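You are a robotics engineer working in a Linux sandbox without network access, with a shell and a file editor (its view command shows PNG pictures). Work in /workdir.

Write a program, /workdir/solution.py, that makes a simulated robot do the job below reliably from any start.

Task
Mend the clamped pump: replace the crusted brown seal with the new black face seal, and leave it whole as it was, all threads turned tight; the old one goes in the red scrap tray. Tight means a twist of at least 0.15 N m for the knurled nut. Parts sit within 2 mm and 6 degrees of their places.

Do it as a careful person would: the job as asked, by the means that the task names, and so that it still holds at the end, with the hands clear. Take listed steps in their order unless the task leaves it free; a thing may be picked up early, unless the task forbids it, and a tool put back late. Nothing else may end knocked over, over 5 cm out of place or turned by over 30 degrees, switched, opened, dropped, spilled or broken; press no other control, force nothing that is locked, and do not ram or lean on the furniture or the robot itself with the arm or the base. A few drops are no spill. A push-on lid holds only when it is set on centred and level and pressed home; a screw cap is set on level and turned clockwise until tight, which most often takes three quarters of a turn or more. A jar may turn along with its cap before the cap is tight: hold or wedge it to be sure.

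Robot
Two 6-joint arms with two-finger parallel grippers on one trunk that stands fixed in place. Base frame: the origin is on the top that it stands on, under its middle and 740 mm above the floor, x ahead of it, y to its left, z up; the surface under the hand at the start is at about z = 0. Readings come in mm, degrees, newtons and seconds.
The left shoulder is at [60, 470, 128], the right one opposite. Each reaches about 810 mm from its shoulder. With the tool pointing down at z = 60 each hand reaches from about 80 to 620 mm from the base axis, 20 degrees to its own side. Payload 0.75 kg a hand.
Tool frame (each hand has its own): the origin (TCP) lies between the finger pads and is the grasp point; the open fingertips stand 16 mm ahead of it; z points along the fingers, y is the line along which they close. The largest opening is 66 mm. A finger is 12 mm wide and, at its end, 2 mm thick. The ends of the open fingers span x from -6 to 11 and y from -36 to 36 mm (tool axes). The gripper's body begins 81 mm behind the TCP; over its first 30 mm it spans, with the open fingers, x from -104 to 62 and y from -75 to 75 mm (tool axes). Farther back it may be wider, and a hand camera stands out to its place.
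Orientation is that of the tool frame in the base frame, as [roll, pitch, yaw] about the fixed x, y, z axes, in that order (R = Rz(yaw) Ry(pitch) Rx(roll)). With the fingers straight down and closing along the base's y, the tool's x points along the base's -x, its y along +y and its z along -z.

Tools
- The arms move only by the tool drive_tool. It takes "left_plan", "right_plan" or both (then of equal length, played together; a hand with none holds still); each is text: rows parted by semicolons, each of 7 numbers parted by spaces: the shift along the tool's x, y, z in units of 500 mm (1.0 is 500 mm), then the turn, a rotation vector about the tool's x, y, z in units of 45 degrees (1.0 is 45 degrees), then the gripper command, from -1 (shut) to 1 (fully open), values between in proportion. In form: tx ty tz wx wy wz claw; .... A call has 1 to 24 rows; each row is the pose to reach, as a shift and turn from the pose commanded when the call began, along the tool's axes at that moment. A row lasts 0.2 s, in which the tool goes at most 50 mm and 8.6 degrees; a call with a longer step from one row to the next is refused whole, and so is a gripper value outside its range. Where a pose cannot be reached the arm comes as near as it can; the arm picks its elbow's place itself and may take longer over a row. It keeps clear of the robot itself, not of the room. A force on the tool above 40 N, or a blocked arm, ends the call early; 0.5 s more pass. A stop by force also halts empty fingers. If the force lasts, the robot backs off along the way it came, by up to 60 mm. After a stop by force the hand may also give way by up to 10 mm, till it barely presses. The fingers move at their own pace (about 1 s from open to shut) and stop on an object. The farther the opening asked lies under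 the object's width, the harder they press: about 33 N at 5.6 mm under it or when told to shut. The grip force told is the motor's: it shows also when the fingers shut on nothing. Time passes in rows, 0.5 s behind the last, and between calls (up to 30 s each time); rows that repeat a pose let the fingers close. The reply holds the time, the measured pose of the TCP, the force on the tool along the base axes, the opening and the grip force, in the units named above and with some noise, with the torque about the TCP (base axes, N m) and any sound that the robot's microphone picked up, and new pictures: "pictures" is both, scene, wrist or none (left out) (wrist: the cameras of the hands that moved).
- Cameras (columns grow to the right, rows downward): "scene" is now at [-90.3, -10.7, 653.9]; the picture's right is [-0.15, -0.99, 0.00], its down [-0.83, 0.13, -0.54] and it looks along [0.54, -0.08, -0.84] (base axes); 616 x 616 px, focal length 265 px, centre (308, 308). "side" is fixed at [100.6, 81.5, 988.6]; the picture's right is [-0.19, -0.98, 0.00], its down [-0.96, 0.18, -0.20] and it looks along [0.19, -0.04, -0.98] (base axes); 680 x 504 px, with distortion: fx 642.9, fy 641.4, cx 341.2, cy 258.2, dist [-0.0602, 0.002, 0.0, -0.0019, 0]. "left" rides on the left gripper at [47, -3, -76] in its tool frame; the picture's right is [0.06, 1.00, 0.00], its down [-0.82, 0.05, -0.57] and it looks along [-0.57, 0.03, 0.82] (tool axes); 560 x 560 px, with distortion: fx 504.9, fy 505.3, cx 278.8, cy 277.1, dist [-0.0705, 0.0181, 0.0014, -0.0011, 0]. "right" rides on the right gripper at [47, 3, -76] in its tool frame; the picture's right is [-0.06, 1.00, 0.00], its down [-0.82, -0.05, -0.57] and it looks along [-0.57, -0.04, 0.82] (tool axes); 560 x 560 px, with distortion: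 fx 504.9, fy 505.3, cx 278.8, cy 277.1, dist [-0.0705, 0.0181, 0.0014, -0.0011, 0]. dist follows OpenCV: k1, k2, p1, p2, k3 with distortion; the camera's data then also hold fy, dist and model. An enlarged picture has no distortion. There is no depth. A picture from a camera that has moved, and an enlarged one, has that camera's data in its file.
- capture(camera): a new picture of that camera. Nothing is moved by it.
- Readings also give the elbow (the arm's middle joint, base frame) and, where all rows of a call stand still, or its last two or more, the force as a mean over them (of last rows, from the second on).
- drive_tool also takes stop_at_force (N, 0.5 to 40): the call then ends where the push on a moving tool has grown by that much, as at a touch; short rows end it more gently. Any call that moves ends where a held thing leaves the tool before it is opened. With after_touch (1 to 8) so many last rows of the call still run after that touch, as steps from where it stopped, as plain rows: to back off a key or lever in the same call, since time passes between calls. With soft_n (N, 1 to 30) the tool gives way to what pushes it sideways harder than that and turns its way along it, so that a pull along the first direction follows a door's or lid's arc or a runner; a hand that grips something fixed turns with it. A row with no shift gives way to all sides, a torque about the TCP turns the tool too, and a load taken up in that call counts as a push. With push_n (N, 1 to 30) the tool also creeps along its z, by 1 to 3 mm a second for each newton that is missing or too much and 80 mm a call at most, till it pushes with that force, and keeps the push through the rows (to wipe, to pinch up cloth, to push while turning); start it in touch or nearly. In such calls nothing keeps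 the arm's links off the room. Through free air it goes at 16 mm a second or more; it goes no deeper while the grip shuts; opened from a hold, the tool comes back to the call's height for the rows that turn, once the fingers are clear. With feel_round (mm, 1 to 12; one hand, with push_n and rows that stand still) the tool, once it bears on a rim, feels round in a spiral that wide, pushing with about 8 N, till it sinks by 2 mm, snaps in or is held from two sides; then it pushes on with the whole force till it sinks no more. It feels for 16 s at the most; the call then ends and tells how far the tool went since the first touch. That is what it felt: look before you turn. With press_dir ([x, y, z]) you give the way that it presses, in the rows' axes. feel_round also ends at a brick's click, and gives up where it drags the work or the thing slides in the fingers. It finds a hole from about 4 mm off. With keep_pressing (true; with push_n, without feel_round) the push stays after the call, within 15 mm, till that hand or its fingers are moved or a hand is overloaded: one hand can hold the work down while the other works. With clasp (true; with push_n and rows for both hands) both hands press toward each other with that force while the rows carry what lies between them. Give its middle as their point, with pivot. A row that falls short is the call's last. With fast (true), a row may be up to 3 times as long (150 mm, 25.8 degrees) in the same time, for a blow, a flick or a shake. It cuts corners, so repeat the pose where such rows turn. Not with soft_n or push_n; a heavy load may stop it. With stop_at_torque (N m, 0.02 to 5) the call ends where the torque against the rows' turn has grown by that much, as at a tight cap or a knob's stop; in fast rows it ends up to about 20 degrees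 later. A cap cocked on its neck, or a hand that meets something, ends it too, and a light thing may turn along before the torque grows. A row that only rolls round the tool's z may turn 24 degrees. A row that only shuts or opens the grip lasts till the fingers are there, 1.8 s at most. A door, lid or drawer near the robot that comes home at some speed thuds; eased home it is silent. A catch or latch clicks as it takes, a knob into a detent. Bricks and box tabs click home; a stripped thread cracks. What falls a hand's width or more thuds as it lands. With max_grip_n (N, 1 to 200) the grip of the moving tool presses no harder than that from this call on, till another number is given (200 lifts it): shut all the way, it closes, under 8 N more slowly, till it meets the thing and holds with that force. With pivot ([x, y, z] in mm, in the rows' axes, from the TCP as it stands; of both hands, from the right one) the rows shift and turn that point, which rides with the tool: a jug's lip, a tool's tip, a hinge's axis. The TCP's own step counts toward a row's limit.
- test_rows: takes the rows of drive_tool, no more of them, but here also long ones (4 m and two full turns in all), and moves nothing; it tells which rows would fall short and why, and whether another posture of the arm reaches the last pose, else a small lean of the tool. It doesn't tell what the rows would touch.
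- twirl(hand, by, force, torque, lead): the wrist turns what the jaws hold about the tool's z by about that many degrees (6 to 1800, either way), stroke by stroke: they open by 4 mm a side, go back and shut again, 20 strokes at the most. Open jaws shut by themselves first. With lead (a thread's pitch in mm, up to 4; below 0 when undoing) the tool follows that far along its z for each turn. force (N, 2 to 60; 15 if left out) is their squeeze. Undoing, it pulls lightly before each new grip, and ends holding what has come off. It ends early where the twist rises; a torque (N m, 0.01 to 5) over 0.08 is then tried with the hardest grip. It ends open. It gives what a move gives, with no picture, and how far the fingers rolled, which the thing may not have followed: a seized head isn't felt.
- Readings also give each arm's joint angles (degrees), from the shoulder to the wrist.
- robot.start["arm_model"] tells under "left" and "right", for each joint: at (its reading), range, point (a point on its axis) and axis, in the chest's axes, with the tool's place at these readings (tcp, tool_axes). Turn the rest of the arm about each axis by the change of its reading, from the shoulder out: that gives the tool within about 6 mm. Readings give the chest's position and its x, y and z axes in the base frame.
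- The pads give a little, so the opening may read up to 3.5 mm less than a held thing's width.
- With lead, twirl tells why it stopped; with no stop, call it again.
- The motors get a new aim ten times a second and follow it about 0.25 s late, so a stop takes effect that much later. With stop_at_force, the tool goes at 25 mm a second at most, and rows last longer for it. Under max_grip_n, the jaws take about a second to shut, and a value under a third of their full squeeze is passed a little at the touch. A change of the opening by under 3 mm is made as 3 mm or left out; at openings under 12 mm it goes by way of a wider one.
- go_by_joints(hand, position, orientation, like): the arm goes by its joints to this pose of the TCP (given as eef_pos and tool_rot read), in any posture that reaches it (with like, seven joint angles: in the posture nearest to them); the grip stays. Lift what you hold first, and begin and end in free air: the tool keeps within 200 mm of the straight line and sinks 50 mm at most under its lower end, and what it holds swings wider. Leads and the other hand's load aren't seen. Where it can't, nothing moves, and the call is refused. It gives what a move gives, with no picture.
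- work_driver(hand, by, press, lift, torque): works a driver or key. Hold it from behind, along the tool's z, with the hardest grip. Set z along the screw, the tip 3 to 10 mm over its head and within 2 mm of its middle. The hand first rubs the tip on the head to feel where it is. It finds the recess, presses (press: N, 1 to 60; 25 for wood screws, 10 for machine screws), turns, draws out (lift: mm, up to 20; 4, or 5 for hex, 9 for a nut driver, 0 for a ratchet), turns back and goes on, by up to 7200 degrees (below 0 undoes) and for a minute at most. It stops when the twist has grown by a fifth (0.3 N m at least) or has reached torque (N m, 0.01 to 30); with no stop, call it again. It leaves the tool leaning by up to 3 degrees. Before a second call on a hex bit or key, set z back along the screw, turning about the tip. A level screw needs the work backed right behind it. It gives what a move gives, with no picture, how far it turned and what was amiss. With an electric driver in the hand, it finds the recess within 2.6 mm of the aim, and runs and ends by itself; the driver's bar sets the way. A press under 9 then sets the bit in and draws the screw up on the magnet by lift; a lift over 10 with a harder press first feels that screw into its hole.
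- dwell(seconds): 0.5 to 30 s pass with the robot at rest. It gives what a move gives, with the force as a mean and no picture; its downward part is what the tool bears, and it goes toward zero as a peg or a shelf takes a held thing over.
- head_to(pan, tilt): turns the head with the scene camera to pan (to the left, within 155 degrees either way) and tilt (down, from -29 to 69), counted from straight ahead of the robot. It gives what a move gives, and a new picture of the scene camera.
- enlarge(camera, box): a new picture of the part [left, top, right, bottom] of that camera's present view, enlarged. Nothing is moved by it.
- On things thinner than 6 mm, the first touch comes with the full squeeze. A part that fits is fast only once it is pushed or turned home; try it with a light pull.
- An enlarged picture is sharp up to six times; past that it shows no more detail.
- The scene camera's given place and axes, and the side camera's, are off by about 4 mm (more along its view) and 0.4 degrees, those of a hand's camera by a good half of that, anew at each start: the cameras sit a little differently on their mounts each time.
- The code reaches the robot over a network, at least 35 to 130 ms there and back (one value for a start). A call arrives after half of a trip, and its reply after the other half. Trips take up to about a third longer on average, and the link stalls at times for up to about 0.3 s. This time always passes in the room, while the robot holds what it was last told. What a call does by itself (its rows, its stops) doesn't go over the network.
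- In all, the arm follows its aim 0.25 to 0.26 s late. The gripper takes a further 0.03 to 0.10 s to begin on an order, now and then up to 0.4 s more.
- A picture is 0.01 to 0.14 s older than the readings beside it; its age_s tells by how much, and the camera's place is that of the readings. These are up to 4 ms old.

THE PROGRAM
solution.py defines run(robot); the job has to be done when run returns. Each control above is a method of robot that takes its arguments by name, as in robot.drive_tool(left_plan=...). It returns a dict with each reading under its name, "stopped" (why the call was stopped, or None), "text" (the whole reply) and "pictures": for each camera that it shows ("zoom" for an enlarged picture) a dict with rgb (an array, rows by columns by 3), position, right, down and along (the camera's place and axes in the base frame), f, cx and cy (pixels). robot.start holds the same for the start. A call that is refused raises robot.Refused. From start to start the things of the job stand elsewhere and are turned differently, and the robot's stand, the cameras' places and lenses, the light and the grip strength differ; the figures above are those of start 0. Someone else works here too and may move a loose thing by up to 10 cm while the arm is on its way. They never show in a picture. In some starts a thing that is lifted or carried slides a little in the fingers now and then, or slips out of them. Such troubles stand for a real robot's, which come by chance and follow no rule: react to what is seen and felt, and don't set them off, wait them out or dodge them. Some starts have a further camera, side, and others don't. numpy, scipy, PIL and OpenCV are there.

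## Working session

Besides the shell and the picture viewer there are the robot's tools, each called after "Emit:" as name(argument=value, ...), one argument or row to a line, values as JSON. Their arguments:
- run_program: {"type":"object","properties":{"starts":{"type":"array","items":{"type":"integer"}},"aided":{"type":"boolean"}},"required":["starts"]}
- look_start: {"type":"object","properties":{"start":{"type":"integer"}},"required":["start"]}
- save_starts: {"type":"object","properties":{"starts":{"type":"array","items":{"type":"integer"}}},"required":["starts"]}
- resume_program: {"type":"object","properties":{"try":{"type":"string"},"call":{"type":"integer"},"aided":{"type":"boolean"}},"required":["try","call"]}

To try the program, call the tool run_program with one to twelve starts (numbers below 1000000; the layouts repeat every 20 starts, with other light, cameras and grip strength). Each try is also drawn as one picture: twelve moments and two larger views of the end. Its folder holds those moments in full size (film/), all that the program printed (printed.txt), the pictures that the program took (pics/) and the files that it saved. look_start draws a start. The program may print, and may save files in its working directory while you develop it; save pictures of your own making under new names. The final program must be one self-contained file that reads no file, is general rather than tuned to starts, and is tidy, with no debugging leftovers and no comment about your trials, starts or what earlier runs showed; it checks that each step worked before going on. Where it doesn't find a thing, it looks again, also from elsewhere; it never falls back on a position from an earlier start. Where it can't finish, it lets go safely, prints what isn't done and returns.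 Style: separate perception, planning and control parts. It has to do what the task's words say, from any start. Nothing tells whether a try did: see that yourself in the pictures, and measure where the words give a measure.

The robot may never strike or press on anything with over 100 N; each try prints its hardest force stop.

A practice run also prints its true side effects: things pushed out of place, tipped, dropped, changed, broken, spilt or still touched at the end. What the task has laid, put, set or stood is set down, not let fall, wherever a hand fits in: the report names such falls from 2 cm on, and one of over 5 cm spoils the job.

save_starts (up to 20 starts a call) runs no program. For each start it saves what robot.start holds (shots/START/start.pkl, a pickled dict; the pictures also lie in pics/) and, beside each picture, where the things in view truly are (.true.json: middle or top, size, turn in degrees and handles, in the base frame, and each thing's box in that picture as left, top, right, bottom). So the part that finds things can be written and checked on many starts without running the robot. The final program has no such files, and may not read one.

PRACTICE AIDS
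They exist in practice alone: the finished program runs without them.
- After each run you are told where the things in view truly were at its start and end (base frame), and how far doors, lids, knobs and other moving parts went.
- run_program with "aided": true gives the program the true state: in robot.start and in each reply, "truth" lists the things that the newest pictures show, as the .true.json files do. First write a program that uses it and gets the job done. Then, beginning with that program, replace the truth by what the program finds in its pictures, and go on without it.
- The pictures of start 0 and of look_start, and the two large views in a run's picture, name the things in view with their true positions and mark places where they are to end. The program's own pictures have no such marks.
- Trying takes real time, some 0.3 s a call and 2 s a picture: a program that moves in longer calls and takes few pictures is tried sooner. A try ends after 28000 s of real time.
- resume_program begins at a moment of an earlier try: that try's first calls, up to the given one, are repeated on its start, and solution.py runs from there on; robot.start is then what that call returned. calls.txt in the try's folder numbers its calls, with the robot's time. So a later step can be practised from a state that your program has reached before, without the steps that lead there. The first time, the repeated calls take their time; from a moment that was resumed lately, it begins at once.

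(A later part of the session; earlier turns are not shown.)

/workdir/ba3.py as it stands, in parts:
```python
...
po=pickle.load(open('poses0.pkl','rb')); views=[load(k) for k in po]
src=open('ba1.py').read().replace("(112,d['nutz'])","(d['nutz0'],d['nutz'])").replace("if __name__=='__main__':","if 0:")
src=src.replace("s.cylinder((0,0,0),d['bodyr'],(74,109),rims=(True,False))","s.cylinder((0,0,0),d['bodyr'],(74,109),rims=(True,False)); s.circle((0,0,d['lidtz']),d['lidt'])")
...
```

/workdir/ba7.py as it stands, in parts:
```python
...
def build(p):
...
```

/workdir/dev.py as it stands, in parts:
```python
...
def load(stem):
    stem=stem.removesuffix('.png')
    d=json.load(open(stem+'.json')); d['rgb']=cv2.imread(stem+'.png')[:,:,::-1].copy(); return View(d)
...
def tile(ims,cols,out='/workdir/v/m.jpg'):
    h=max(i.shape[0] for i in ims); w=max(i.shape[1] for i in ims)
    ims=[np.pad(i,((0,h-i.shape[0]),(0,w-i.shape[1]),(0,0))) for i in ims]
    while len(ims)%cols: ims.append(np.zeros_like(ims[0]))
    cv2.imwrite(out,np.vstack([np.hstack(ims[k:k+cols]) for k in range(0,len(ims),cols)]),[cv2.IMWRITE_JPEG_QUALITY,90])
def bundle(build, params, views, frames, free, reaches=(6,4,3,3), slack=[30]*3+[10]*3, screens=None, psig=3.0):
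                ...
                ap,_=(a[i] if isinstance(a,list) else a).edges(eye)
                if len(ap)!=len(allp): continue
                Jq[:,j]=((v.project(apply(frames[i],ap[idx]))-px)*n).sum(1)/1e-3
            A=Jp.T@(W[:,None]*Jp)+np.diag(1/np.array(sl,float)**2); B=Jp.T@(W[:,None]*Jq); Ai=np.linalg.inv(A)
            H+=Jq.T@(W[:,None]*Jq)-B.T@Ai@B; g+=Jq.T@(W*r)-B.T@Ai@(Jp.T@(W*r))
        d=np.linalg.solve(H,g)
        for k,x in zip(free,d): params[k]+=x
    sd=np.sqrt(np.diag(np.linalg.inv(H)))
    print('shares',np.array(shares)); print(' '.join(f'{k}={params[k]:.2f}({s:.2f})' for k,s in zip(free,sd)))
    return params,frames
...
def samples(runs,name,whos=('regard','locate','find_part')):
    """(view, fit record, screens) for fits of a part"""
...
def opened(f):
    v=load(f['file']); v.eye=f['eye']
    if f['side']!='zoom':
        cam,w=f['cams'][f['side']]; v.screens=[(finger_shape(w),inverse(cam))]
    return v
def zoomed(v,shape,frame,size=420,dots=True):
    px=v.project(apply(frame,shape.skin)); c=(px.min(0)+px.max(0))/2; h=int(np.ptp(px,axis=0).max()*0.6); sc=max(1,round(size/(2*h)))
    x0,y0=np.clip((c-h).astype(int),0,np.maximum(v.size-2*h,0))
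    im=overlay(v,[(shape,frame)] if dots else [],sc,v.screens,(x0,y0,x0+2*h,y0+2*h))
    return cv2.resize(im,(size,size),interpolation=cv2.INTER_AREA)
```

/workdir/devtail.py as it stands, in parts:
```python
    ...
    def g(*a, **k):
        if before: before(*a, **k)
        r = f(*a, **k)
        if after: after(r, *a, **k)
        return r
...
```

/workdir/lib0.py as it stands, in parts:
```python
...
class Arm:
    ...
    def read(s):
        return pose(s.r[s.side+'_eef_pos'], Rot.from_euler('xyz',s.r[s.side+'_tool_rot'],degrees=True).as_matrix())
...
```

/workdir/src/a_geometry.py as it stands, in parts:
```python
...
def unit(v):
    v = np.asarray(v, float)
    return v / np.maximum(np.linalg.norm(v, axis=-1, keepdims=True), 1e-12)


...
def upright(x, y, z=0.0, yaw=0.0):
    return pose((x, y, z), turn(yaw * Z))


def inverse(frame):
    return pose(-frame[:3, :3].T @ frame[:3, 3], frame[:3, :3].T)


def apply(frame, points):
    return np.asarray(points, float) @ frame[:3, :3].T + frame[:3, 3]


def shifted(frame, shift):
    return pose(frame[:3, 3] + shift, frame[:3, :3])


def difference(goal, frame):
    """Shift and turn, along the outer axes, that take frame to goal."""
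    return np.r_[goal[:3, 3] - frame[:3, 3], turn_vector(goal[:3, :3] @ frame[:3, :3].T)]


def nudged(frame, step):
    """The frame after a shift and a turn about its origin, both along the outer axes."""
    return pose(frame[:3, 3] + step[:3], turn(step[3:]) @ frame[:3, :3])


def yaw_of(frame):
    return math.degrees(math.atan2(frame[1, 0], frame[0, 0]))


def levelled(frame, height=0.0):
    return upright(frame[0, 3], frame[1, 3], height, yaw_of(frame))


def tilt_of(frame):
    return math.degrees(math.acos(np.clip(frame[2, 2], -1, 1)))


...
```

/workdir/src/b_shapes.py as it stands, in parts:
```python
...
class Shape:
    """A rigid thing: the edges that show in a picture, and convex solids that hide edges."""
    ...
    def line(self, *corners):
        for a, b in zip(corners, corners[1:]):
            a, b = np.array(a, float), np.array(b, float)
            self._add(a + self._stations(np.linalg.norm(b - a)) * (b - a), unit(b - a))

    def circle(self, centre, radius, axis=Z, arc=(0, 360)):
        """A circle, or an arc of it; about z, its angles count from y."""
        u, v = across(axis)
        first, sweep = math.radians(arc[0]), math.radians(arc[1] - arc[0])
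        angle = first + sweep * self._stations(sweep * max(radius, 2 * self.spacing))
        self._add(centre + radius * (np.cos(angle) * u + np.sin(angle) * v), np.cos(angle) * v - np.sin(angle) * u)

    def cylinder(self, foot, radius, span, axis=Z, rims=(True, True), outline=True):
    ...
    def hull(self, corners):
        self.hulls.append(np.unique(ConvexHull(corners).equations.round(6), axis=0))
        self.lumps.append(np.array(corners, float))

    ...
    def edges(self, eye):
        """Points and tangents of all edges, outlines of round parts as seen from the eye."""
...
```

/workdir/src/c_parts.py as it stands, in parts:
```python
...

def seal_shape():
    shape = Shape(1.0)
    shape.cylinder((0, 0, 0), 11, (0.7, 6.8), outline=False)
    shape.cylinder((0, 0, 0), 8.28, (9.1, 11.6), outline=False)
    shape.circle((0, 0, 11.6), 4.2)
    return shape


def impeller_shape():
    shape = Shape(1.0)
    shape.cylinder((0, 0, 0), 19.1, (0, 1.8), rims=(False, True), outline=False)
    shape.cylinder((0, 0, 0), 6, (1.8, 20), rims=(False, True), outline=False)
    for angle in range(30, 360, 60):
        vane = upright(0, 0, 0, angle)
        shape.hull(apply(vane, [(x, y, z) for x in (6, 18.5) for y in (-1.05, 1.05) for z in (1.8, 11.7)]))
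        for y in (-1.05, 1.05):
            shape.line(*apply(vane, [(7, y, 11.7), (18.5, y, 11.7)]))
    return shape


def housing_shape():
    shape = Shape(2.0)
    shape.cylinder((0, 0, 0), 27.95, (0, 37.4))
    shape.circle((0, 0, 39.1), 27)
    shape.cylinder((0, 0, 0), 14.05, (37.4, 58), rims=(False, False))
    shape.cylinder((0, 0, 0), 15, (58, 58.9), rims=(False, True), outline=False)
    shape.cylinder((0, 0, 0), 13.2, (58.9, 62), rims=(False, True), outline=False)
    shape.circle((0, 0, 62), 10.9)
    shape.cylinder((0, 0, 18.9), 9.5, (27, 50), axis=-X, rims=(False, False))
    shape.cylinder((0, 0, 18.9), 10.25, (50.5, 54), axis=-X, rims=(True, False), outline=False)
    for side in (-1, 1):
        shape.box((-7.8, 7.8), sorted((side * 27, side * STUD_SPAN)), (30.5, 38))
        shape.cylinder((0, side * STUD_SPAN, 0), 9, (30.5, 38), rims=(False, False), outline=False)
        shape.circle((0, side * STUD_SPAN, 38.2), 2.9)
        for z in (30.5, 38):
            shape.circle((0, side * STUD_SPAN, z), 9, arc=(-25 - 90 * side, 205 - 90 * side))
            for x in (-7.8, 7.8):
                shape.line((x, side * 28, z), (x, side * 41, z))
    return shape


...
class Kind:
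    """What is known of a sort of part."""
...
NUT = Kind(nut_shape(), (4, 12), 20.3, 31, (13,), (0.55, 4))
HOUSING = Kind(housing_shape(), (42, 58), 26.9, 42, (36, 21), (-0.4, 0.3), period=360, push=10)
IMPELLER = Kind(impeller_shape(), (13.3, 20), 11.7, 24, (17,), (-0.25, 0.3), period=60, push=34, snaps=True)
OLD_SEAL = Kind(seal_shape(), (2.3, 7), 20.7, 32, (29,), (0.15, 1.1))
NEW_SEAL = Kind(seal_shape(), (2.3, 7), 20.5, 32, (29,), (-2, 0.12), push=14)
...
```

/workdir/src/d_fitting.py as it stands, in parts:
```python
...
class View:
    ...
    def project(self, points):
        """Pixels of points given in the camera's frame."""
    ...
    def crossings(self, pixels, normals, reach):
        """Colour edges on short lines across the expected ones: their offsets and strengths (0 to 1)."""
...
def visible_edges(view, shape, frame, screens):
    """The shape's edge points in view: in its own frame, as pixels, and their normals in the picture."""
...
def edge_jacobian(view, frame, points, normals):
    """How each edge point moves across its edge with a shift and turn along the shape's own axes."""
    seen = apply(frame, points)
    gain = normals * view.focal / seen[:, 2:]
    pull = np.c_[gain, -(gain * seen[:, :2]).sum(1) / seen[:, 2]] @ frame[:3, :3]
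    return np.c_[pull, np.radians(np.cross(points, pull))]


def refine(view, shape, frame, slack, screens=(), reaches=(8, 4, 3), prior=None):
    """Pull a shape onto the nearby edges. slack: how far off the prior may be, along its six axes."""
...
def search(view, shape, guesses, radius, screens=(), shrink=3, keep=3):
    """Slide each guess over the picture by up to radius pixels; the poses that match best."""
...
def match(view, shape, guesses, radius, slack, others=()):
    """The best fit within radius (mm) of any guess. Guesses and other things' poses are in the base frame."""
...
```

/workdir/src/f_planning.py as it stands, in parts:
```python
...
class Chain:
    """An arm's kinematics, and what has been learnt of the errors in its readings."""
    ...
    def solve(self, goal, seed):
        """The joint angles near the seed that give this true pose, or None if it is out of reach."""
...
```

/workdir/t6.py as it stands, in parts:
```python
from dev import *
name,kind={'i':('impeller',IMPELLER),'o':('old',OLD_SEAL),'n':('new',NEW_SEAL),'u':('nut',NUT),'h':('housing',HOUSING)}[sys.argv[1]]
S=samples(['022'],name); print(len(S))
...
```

View /workdir/v/m.jpg

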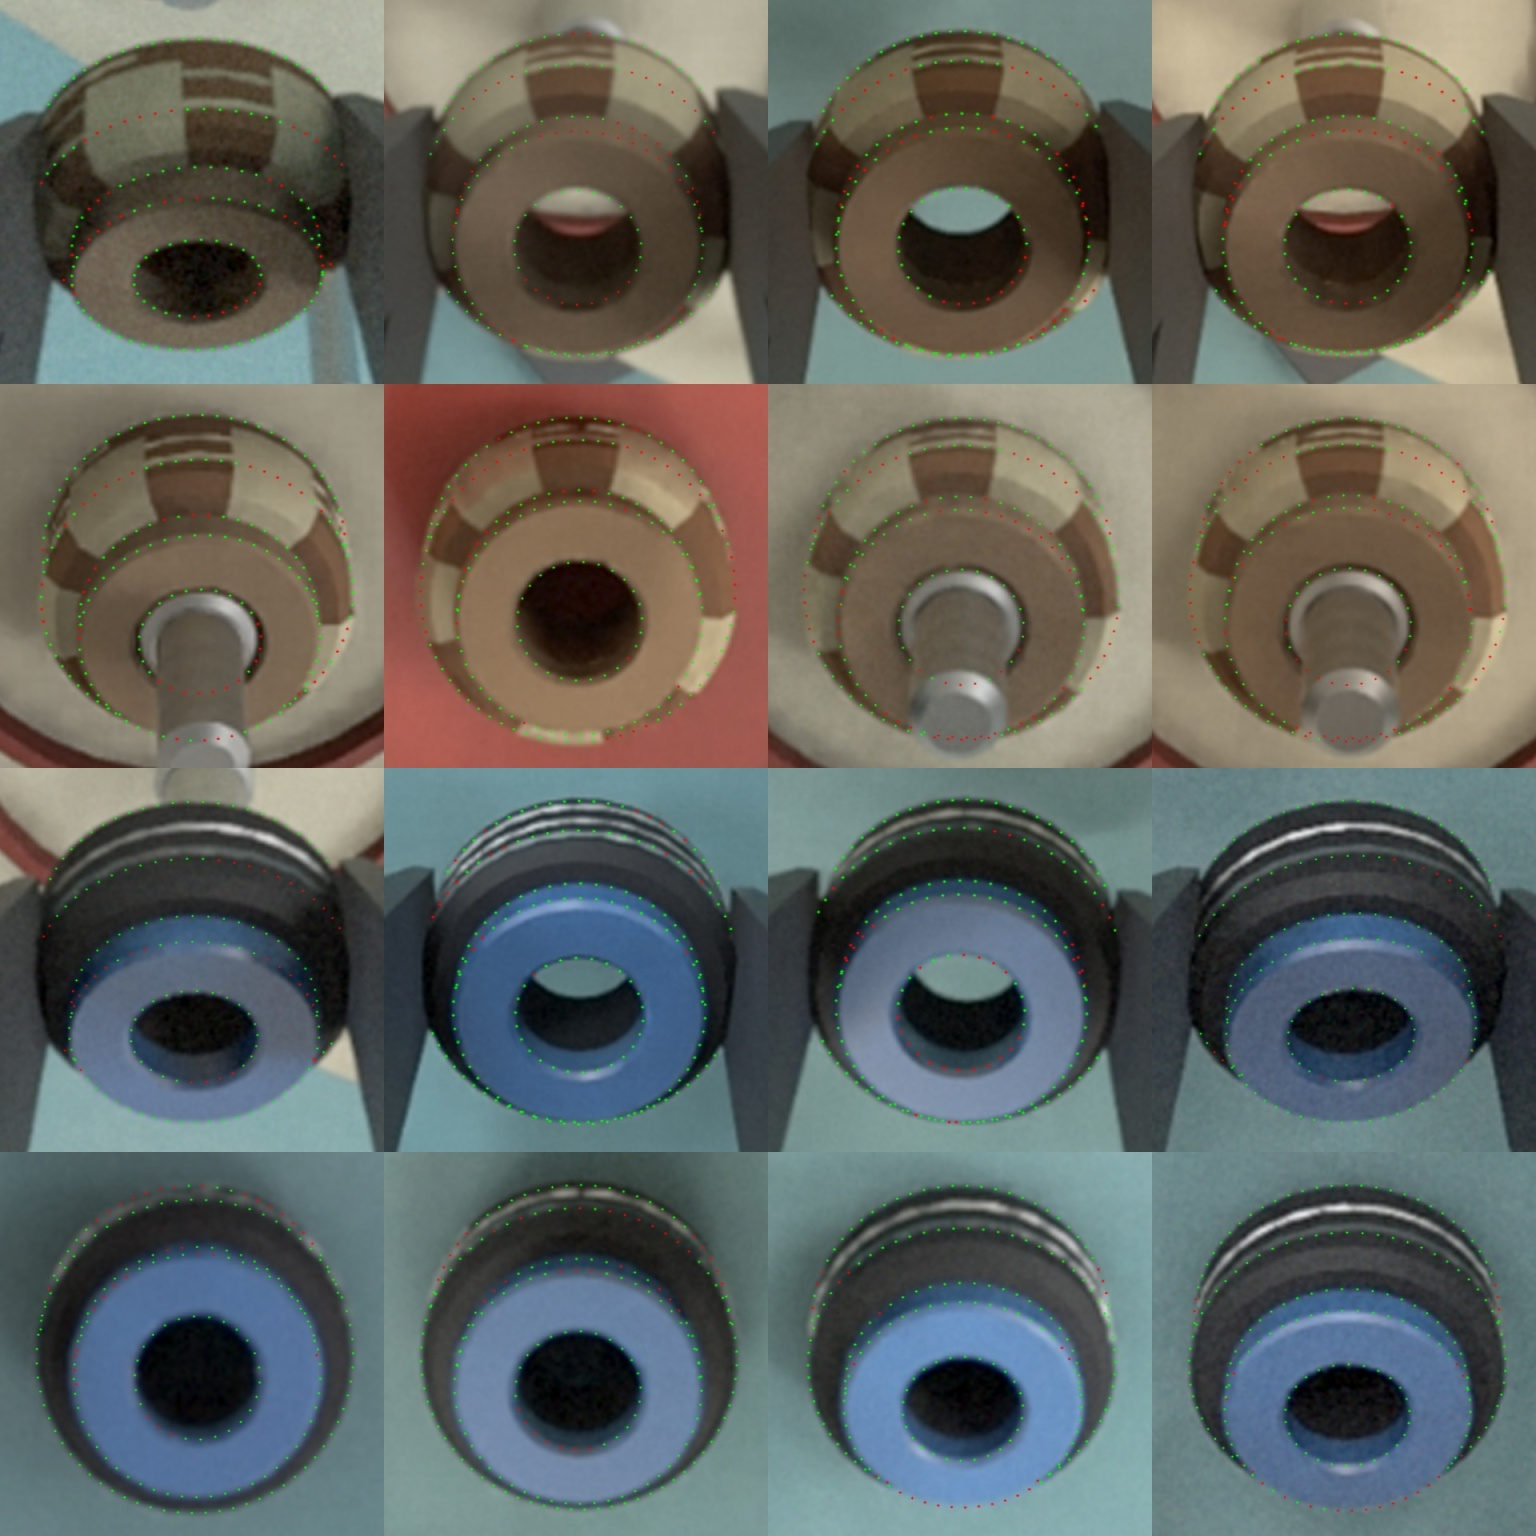

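```bash
cd /workdir; cat > ba8.py <<'E'
from dev import *
def bundle2(build, params, data, reaches=(5,4,3,3,3), psig=2.0, fixed=()):
    """data: [view, frame, prior, slack]"""
    params=dict(params); p0=dict(params); free=[k for k in params if k not in fixed]
    for reach in reaches:
        shape=build(params); alts=[build({**params,k:params[k]+1e-3}) for k in free]
        H=np.eye(len(free))/psig**2; g=np.array([p0[k]-params[k] for k in free])/psig**2; shares=[]; devs=[]
        for d in data:
            v,fr,prior,sl=d[:4]
            f=refine(v,shape,fr,sl,v.screens,reaches=(reach,reach),prior=prior); d[1]=fr=f.frame; shares.append(f.share); devs.append(difference(inverse(prior)@fr,np.eye(4)))
            eye=inverse(fr)[:3,3]; allp,_=shape.edges(eye)
            pts,px,n=visible_edges(v,shape,fr,v.screens)
            if len(pts)<8: continue
            idx=((allp[None]-pts[:,None])**2).sum(2).argmin(1)
            off,st=v.crossings(px,n,reach); w=st*np.exp(-0.5*(off/(reach*0.35))**2); w/=w.sum(1,keepdims=True)+0.25
            W=w.sum(1); r=(w*off).sum(1)/np.maximum(W,1e-9); W=W*0.25/max(reach*.25,.7)**2
            Jp=edge_jacobian(v,fr,pts,n); Jq=np.zeros((len(pts),len(free)))
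            for j,a in enumerate(alts):
                ap,_=a.edges(eye)
                if len(ap)==len(allp): Jq[:,j]=((v.project(apply(fr,ap[idx]))-px)*n).sum(1)/1e-3
            S=np.diag(1/np.array(sl,float)**2); drift=difference(inverse(fr)@prior,np.eye(4))
            A=Jp.T@(W[:,None]*Jp)+S; B=Jp.T@(W[:,None]*Jq); Ai=np.linalg.inv(A)
            H+=Jq.T@(W[:,None]*Jq)-B.T@Ai@B; g+=Jq.T@(W*r)-B.T@Ai@(Jp.T@(W*r)+S@drift)
        for k,x in zip(free,np.linalg.solve(H,g)): params[k]+=x
    sd=np.sqrt(np.diag(np.linalg.inv(H)))
    print('share',np.mean(shares).round(3),np.min(shares).round(2),' '.join(f'{k}={params[k]:.2f}({s:.2f})' for k,s in zip(free,sd)))
    return params
def gather(name,pname,seatz,most=60,runs=('021','022')):
    data=[]
    S=samples(runs,name,('regard','locate'))
    for f in S:
        v=opened(f); back=inverse(v.eye); w=v.eye@f['frame']
        if f['share']<0.6: continue
        rel=inverse(f['pump'])@w
        if f['who']=='locate' and abs(rel[2,3]-seatz)<3.5:
            tag='seat'; y=round(rel[1,3]/46)*46; prior=f['pump']@upright(0,y,seatz,yaw_of(rel)); sl=[1,1,.25,.25,.25,3]
            if name in('old','new'): v.screens=v.screens+[(BORE_TOP,back@f['pump'])]
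        elif f['who']=='locate':
            tag='table'; prior=levelled(w,0 if w[2,3]<2.5 else 4); sl=[3,3,1.5,.4,.4,3]
        else:
            tag='hand'; prior=levelled(w,w[2,3]); sl=[3,3,3,.8,.8,3]
        data.append([v,f['frame'],back@prior,sl,tag])
    rng=np.random.default_rng(0); out=[]
    for tag in('seat','table','hand'):
        L=[d for d in data if d[4]==tag]; out+=[L[i] for i in rng.permutation(len(L))[:most//3]]
    return out
BORE_TOP=Shape(); BORE_TOP.cylinder((0,0,0),3,(87,100))
def report(shape,data):
    for tag in('seat','table','hand'):
        D=[];sh=[]
        for v,fr,prior,sl,t in data:
            if t!=tag: continue
            f=refine(v,shape,fr,[4,4,4,1.5,1.5,4],v.screens); a,b=v.eye@f.frame,v.eye@prior
            dd=difference(a,b); e=v.eye[:3,3]-b[:3,3]; e=unit(e*(1,1,0)); s=np.cross(Z,e)
            D.append([dd[:3]@e,dd[:3]@s,dd[2],dd[3:]@e,dd[3:]@s]); sh.append(f.share)
        if D: print(' ',tag,len(D),'share',np.mean(sh).round(2),'mean',np.mean(D,0),'sd',np.std(D,0))
def seal(p):
    s=Shape(1.0)
    s.cylinder((0,0,0),p['r0'],(p['z0'],p['z0']+1),rims=(True,False),outline=False)
    s.cylinder((0,0,0),p['r1'],(p['z0']+1,p['z1']),rims=(False,True),outline=False)
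    s.cylinder((0,0,0),p['r2'],(p['z2'],p['z3']),outline=False)
    s.circle((0,0,p['z3']),p['r4']); return s
def imp(p):
    s=Shape(1.0)
    s.cylinder((0,0,0),p['r0'],(p['z0'],p['z0']+.5),rims=(True,False),outline=False)
    s.cylinder((0,0,0),p['r1'],(p['z0']+.5,p['z1']),rims=(False,True),outline=False)
    s.cylinder((0,0,0),p['r2'],(p['z1'],p['z2']),rims=(False,True),outline=False)
    for angle in range(30,360,60):
        vane=upright(0,0,0,angle); t=p['t']
        s.hull(apply(vane,[(x,y,z) for x in (6,p['rv']) for y in (-t,t) for z in (p['z1'],p['zv'])]))
        s.line(*apply(vane,[(7,-t,p['zv']),(p['rv'],-t,p['zv']),(p['rv'],t,p['zv']),(7,t,p['zv'])]))
    return s
def nut(p):
    s=Shape(1.0)
    s.cylinder((0,0,0),p['r0'],(p['z0'],p['z1'])); s.circle((0,0,p['z1']),p['r1']); return s
if __name__=='__main__':
  for key in sys.argv[1:]:
    if key in 'on':
        kind={'o':OLD_SEAL,'n':NEW_SEAL}[key]; data=gather({'o':'old','n':'new'}[key],0,74); build=seal; p=dict(r0=11,z0=.7,r1=10.6,z1=8.3,r2=8.4,z2=9.1,z3=11.8,r4=4.2)
    if key=='i': kind=IMPELLER; data=gather('impeller',0,86); build=imp; p=dict(r0=19.1,z0=.3,r1=18.9,z1=1.9,r2=6,z2=20,t=1.05,rv=18.5,zv=11.7)
    if key=='u': kind=NUT; data=gather('nut',0,112); build=nut; p=dict(r0=10.82,z0=3.8,z1=12,r1=2.83)
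    print(key); report(kind.shape,data)
    p=bundle2(build,p,data); report(build(p),data)
    ims=[zoomed(d[0],build(p),d[1],380) for t in('seat','table','hand') for d in [d for d in data if d[4]==t][:5]]; tile(ims,5,f'v/b_{key}.jpg')
E
time python3 ba8.py o n i
```

```text
o
  seat 18 share 0.73 mean [0.44 0.08 1.68 0.68 1.12] sd [0.25 0.06 0.2  0.6  0.39]
  table 10 share 0.81 mean [-0.02  0.03  1.31  0.76  1.19] sd [0.07 0.04 1.32 0.66 0.54]
  hand 20 share 0.74 mean [0.   0.02 0.02 0.38 0.93] sd [0.04 0.02 0.08 0.56 0.85]
share 0.751 0.64 r0=10.91(0.04) z0=1.04(0.34) r1=11.05(0.04) z1=8.26(0.31) r2=8.34(0.03) z2=9.59(0.30) z3=12.40(0.29) r4=4.25(0.02)
  seat 18 share 0.74 mean [0.16 0.02 0.11 0.25 0.13] sd [0.15 0.04 0.19 0.47 0.41]
  table 10 share 0.81 mean [-0.28 -0.02 -0.25  0.38  0.13] sd [0.21 0.08 1.22 0.48 0.59]
  hand 20 share 0.74 mean [-0.38 -0.01 -1.54  0.21 -0.03] sd [0.22 0.09 0.27 0.62 0.78]
n
  seat 8 share 0.88 mean [ 0.39  0.05  2.17 -0.09  1.77] sd [0.28 0.13 0.26 0.35 1.24]
  table 16 share 0.89 mean [-0.1   0.    0.72 -0.08  2.26] sd [0.07 0.02 0.88 0.34 0.63]
  hand 20 share 0.86 mean [-0.01 -0.01  0.   -0.15  0.33] sd [0.02 0.01 0.04 0.46 0.69]
share 0.849 0.67 r0=10.89(0.06) z0=1.10(0.55) r1=11.07(0.06) z1=7.95(0.51) r2=8.45(0.04) z2=9.90(0.50) z3=12.27(0.49) r4=4.23(0.02)
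  seat 8 share 0.88 mean [ 0.09  0.06  0.28 -0.03  0.89] sd [0.25 0.15 0.33 0.18 0.43]
  table 16 share 0.89 mean [-0.37  0.01 -1.12 -0.04  0.97] sd [0.09 0.03 0.85 0.24 0.37]
  hand 20 share 0.82 mean [-0.24 -0.01 -1.59 -0.16 -0.91] sd [0.14 0.06 0.2  0.44 0.62]
i
  seat 20 share 0.87 mean [ 0.28 -0.01  1.14  0.2  -0.33] sd [0.17 0.04 0.27 0.57 0.26]
  table 20 share 0.91 mean [-0.   -0.    0.23 -0.11  0.27] sd [0.   0.01 0.73 0.66 0.27]
  hand 20 share 0.82 mean [-0.07 -0.01 -0.18 -0.04 -0.24] sd [0.26 0.03 0.42 0.71 0.9 ]
share 0.904 0.65 r0=19.15(0.02) z0=2.17(0.14) r1=19.17(0.02) z1=2.37(0.14) r2=5.78(0.01) z2=21.21(0.12) t=1.05(2.00) rv=18.50(2.00) zv=12.46(0.12)
  seat 20 share 0.9 mean [ 0.05 -0.01  0.04  0.08  0.03] sd [0.13 0.04 0.23 0.34 0.19]
  table 20 share 0.95 mean [-0.21  0.   -0.86 -0.07  0.5 ] sd [0.03 0.01 0.72 0.38 0.17]
  hand 20 share 0.87 mean [-0.08 -0.   -0.75 -0.03  0.59] sd [0.43 0.04 0.57 0.5  0.66]
real	0m13.206s
user	0m12.754s
sys	0m0.553s
```

```bash
cd /workdir; python3 ba8.py u; python3 -c "
import cv2,numpy as np
a=[cv2.imread(f'v/b_{k}.jpg') for k in 'iu']
cv2.imwrite('v/m.jpg',cv2.resize(np.vstack(a),None,fx=.75,fy=.75,interpolation=cv2.INTER_AREA))"; cat shots/0/pics/*scene.true.json 2>/dev/null | head -c 1500; ls shots/0 shots/0/* | head
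```

```text
u
  seat 20 share 0.88 mean [-0.07  0.05  1.1  -0.15 -0.74] sd [0.27 0.12 1.65 0.63 1.05]
  table 20 share 0.86 mean [ 0.06 -0.02 72.54 -0.38 -0.58] sd [ 0.11  0.04 54.27  0.7   1.34]
  hand 20 share 0.89 mean [ 0.03 -0.    0.03 -0.14 -0.49] sd [0.09 0.03 0.08 0.92 0.95]
share 0.213 0.07 r0=9.75(0.04) z0=17.20(0.35) z1=24.22(0.32) r1=2.42(0.04)
  seat 20 share 0.39 mean [3.12 0.07 1.18 0.04 0.03] sd [0.49 0.18 1.9  0.47 0.44]
  table 20 share 0.33 mean [-17.84   0.56   2.42   0.1   -0.25] sd [16.84  1.47  2.37  0.23  0.36]
  hand 20 share 0.3 mean [-0.43  0.09 -0.34 -0.06 -0.02] sd [1.79 0.29 1.68 0.45 0.4 ]
{"time_s": 0.0, "things": [{"name": "black face seal", "centre": [314.0, 114.0, 6.0], "size": [22.0, 22.0, 12.0], "yaw": -96.0, "tilt": 0, "foot_top_z": [0.0, 12.0], "box": [240, 314, 248, 322]}, {"name": "pump housing", "centre": [322.0, 0.0, 105.0], "size": [110.0, 82.0, 62.0], "yaw": -90.0, "tilt": 0, "foot_top_z": [74.0, 136.0], "box": [259, 275, 301, 308]}, {"name": "pump impeller", "centre": [335.0, 0.0, 96.0], "size": [38.0, 38.0, 20.0], "yaw": -90.0, "tilt": 0, "foot_top_z": [86.0, 106.0]}, {"name": "knurled nut", "centre": [335.0, 46.0, 118.0], "size": [22.0, 22.0, 12.0], "yaw": -90.0, "tilt": 0, "foot_top_z": [112.0, 124.0], "box": [257, 281, 266, 289]}, {"name": "knurled nut", "centre": [335.0, -46.0, 118.0], "size": [22.0, 22.0, 12.0], "yaw": -90.0, "tilt": 0, "foot_top_z": [112.0, 124.0], "box": [293, 276, 301, 285]}, {"name": "scrap", "top": [297.0, -130.0, 4.0], "size": [104.0, 84.0], "yaw": 158.0}, {"name": "red scrap tray", "centre": [297.0, -130.0, 14.0], "size": [110.0, 90.0, 28.0], "yaw": 158.0, "tilt": 0, "foot_top_z": [0.0, 28.0], "box": [310, 290, 348, 331]}, {"name": "leaflet", "centre": [580.0, 52.0, 133.0], "size": [420.0, 193.0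, 265.0], "yaw": -100.0, "tilt": 0, "foot_top_z": [0.0, 265.0], "box": [185, 164, 324, 272]}]}shots/0/start.pkl

shots/0:
pics
start.pkl

shots/0/pics:
000_left.json
000_left.png
000_left.true.json
```

View /workdir/v/m.jpg

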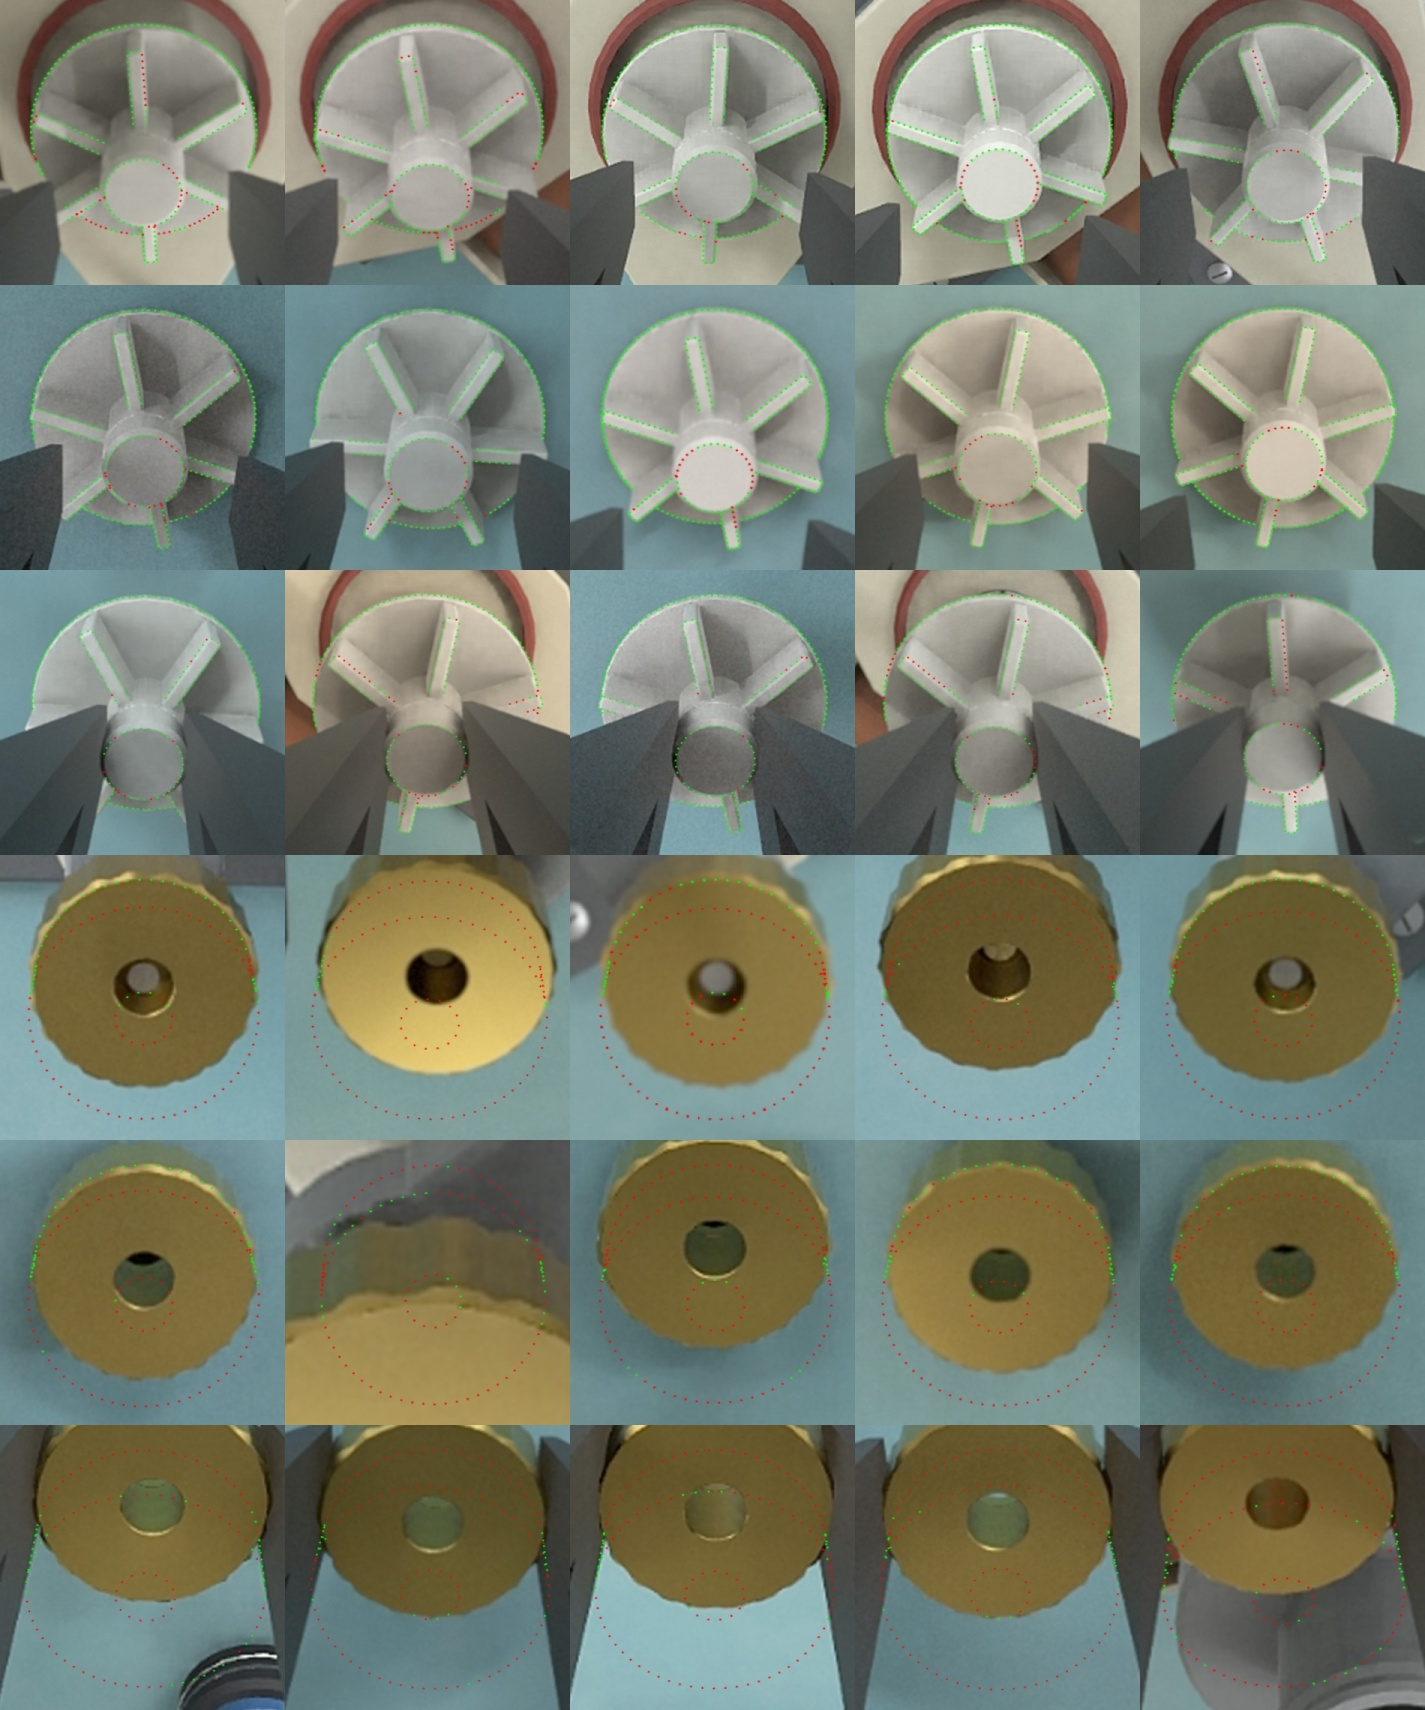

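```bash
cd /workdir; python3 - <<'E'
p='src/c_parts.py'; s=open(p).read()
a=s.index("def seal_shape"); b=s.index("def housing_shape")
s=s[:a]+'''def seal_shape():
    shape = Shape(1.0)
    shape.cylinder((0, 0, 0), 10.9, (1.0, 2.0), rims=(True, False), outline=False)
    shape.cylinder((0, 0, 0), 11.06, (2.0, 8.0), rims=(False, True), outline=False)
    shape.cylinder((0, 0, 0), 8.42, (9.7, 12.2), outline=False)
    shape.circle((0, 0, 12.2), 4.24)
    return shape


def impeller_shape():
    shape = Shape(1.0)
    shape.cylinder((0, 0, 0), 19.15, (0, 2.0), rims=(False, True), outline=False)
    shape.cylinder((0, 0, 0), 5.8, (2.0, 20.9), rims=(False, True), outline=False)
    for angle in range(30, 360, 60):
        vane = upright(0, 0, 0, angle)
        shape.hull(apply(vane, [(x, y, z) for x in (6, 18.5) for y in (-1.05, 1.05) for z in (2.0, 12.2)]))
        shape.line(*apply(vane, [(x, y, 12.2) for x, y in ((7, -1.05), (18.5, -1.05), (18.5, 1.05), (7, 1.05))]))
    return shape


'''+s[b:]
s=s.replace("IMPELLER = Kind(impeller_shape(), (13.3, 20)","IMPELLER = Kind(impeller_shape(), (13.8, 20.5)")
s=s.replace("(2.3, 7)","(2.3, 8)")
open(p,'w').write(s)
E
cat > t7.py <<'E'
from dev import *
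import d_fitting
name,kind={'i':('impeller',IMPELLER),'o':('old',OLD_SEAL),'n':('new',NEW_SEAL),'u':('nut',NUT),'h':('housing',HOUSING)}[sys.argv[1]]
S=samples(['022'],name,('regard',)); rng=np.random.default_rng(0)
for mode in range(3):
  out=[]; t=time.time()
  for f in S:
    v=opened(f); w=v.eye@f['frame']; g=nudged(levelled(w,w[2,3]),np.r_[rng.normal(0,.6,3),rng.normal(0,1,3)])
    if mode==0: fit=match(v,kind.shape,[g],6,[2,2,2,2,2,3])
    else:
        back=inverse(v.eye); fits=[]
        ray=unit(g[:3,3]-v.eye[:3,3])
        for d in ((-3,0,3) if mode==1 else (0,)):
            for st in search(v,kind.shape,[back@shifted(g,d*ray)],20,v.screens,2,1):
                fits.append(refine(v,kind.shape,st,[2,2,2,1,1,3],v.screens,reaches=(4,3,3)))
        fit=max(fits,key=lambda f:f.count*f.share)
    cam=f['cams'][f['side']][0]; h=cam@fit.frame
    out.append([fit.share,tilt_of(v.eye@fit.frame),h[1,3],h[1,2]*57])
  out=np.array(out); print(mode,round((time.time()-t)/len(S),3),'share',np.percentile(out[:,0],[0,10,50]),'tilt',np.percentile(out[:,1],[50,90,100]),'y',out[:,2].std().round(2),out[:,3].std().round(2))
E
for k in i n o u h; do python3 t7.py $k; done
```

```text
0 0.042 share [0.58 0.73 0.84] tilt [0.82 2.93 5.77] y 0.12 0.35
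1 0.049 share [0.59 0.72 0.83] tilt [0.73 1.76 4.93] y 0.14 0.57
2 0.034 share [0.59 0.7  0.83] tilt [0.66 1.17 3.37] y 0.11 0.41
0 0.039 share [0.68 0.7  0.84] tilt [1.2  1.52 2.51] y 0.16 1.33
1 0.048 share [0.68 0.7  0.84] tilt [1.12 1.5  2.28] y 0.19 1.44
2 0.035 share [0.68 0.71 0.83] tilt [1.1  1.56 2.25] y 0.21 1.51
0 0.041 share [0.62 0.64 0.71] tilt [0.89 1.63 2.01] y 0.12 0.49
1 0.049 share [0.62 0.65 0.72] tilt [0.79 1.36 1.84] y 0.18 0.92
2 0.035 share [0.59 0.65 0.71] tilt [0.9  1.68 2.41] y 0.19 0.99
0 0.041 share [0.78 0.82 0.89] tilt [0.9  2.36 4.1 ] y 0.18 1.17
1 0.047 share [0.81 0.84 0.89] tilt [0.95 2.51 3.78] y 0.18 1.14
2 0.036 share [0.77 0.83 0.89] tilt [0.98 2.17 3.02] y 0.15 0.99
0 0.051 share [0.75 0.8  0.87] tilt [0.2  0.4  0.84] y 0.18 0.17
1 0.062 share [0.53 0.79 0.86] tilt [0.21 0.48 2.42] y 0.19 0.23
2 0.04 share [0.5  0.77 0.86] tilt [0.2  0.49 2.78] y 0.21 0.33
```

```bash
cd /workdir; cat > fz.py <<'E'
from dev import *
rows=[]
for d in sorted(glob.glob('runs/022*')):
    start,log=pickle.load(open(d+'/log.pkl','rb'))
    for i,(n,k,r) in enumerate(log[:-1]):
        if n=='drive_tool' and log[i+1][0]=='capture':
            s='left' if 'left_plan' in k else 'right'; rows.append(r[s+'_force'][2])
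print(len(rows),np.percentile(rows,[0,1,5,50,95,99,100]))
print(start['arm_model']['left']['range'])
from f_planning import *
c=Chain(start,'left'); print(c.lengths,c.axes.round(2),c.rest)
E
python3 fz.py
```

```text
725 [-7.3 -5.5 -4.4 -0.9  2.2  3.6  5. ]
[[-175.0, 175.0], [-104.0, 70.0], [0.0, 0.0], [2.0, 178.0], [-175.0, 175.0], [-105.0, 126.0], [-175.0, 175.0]]
(305.88966965231106, 299.94312794261515, 199.81774195501254) [[ 0.    0.   -1.  ]
 [ 0.87  0.49  0.  ]
 [ 0.87  0.49  0.  ]
 [-0.46  0.82 -0.33]
 [ 0.87  0.49 -0.  ]
 [ 0.01 -0.01  1.  ]] [ 60.51  20.94  49.88   0.1  109.95  60.41]
```

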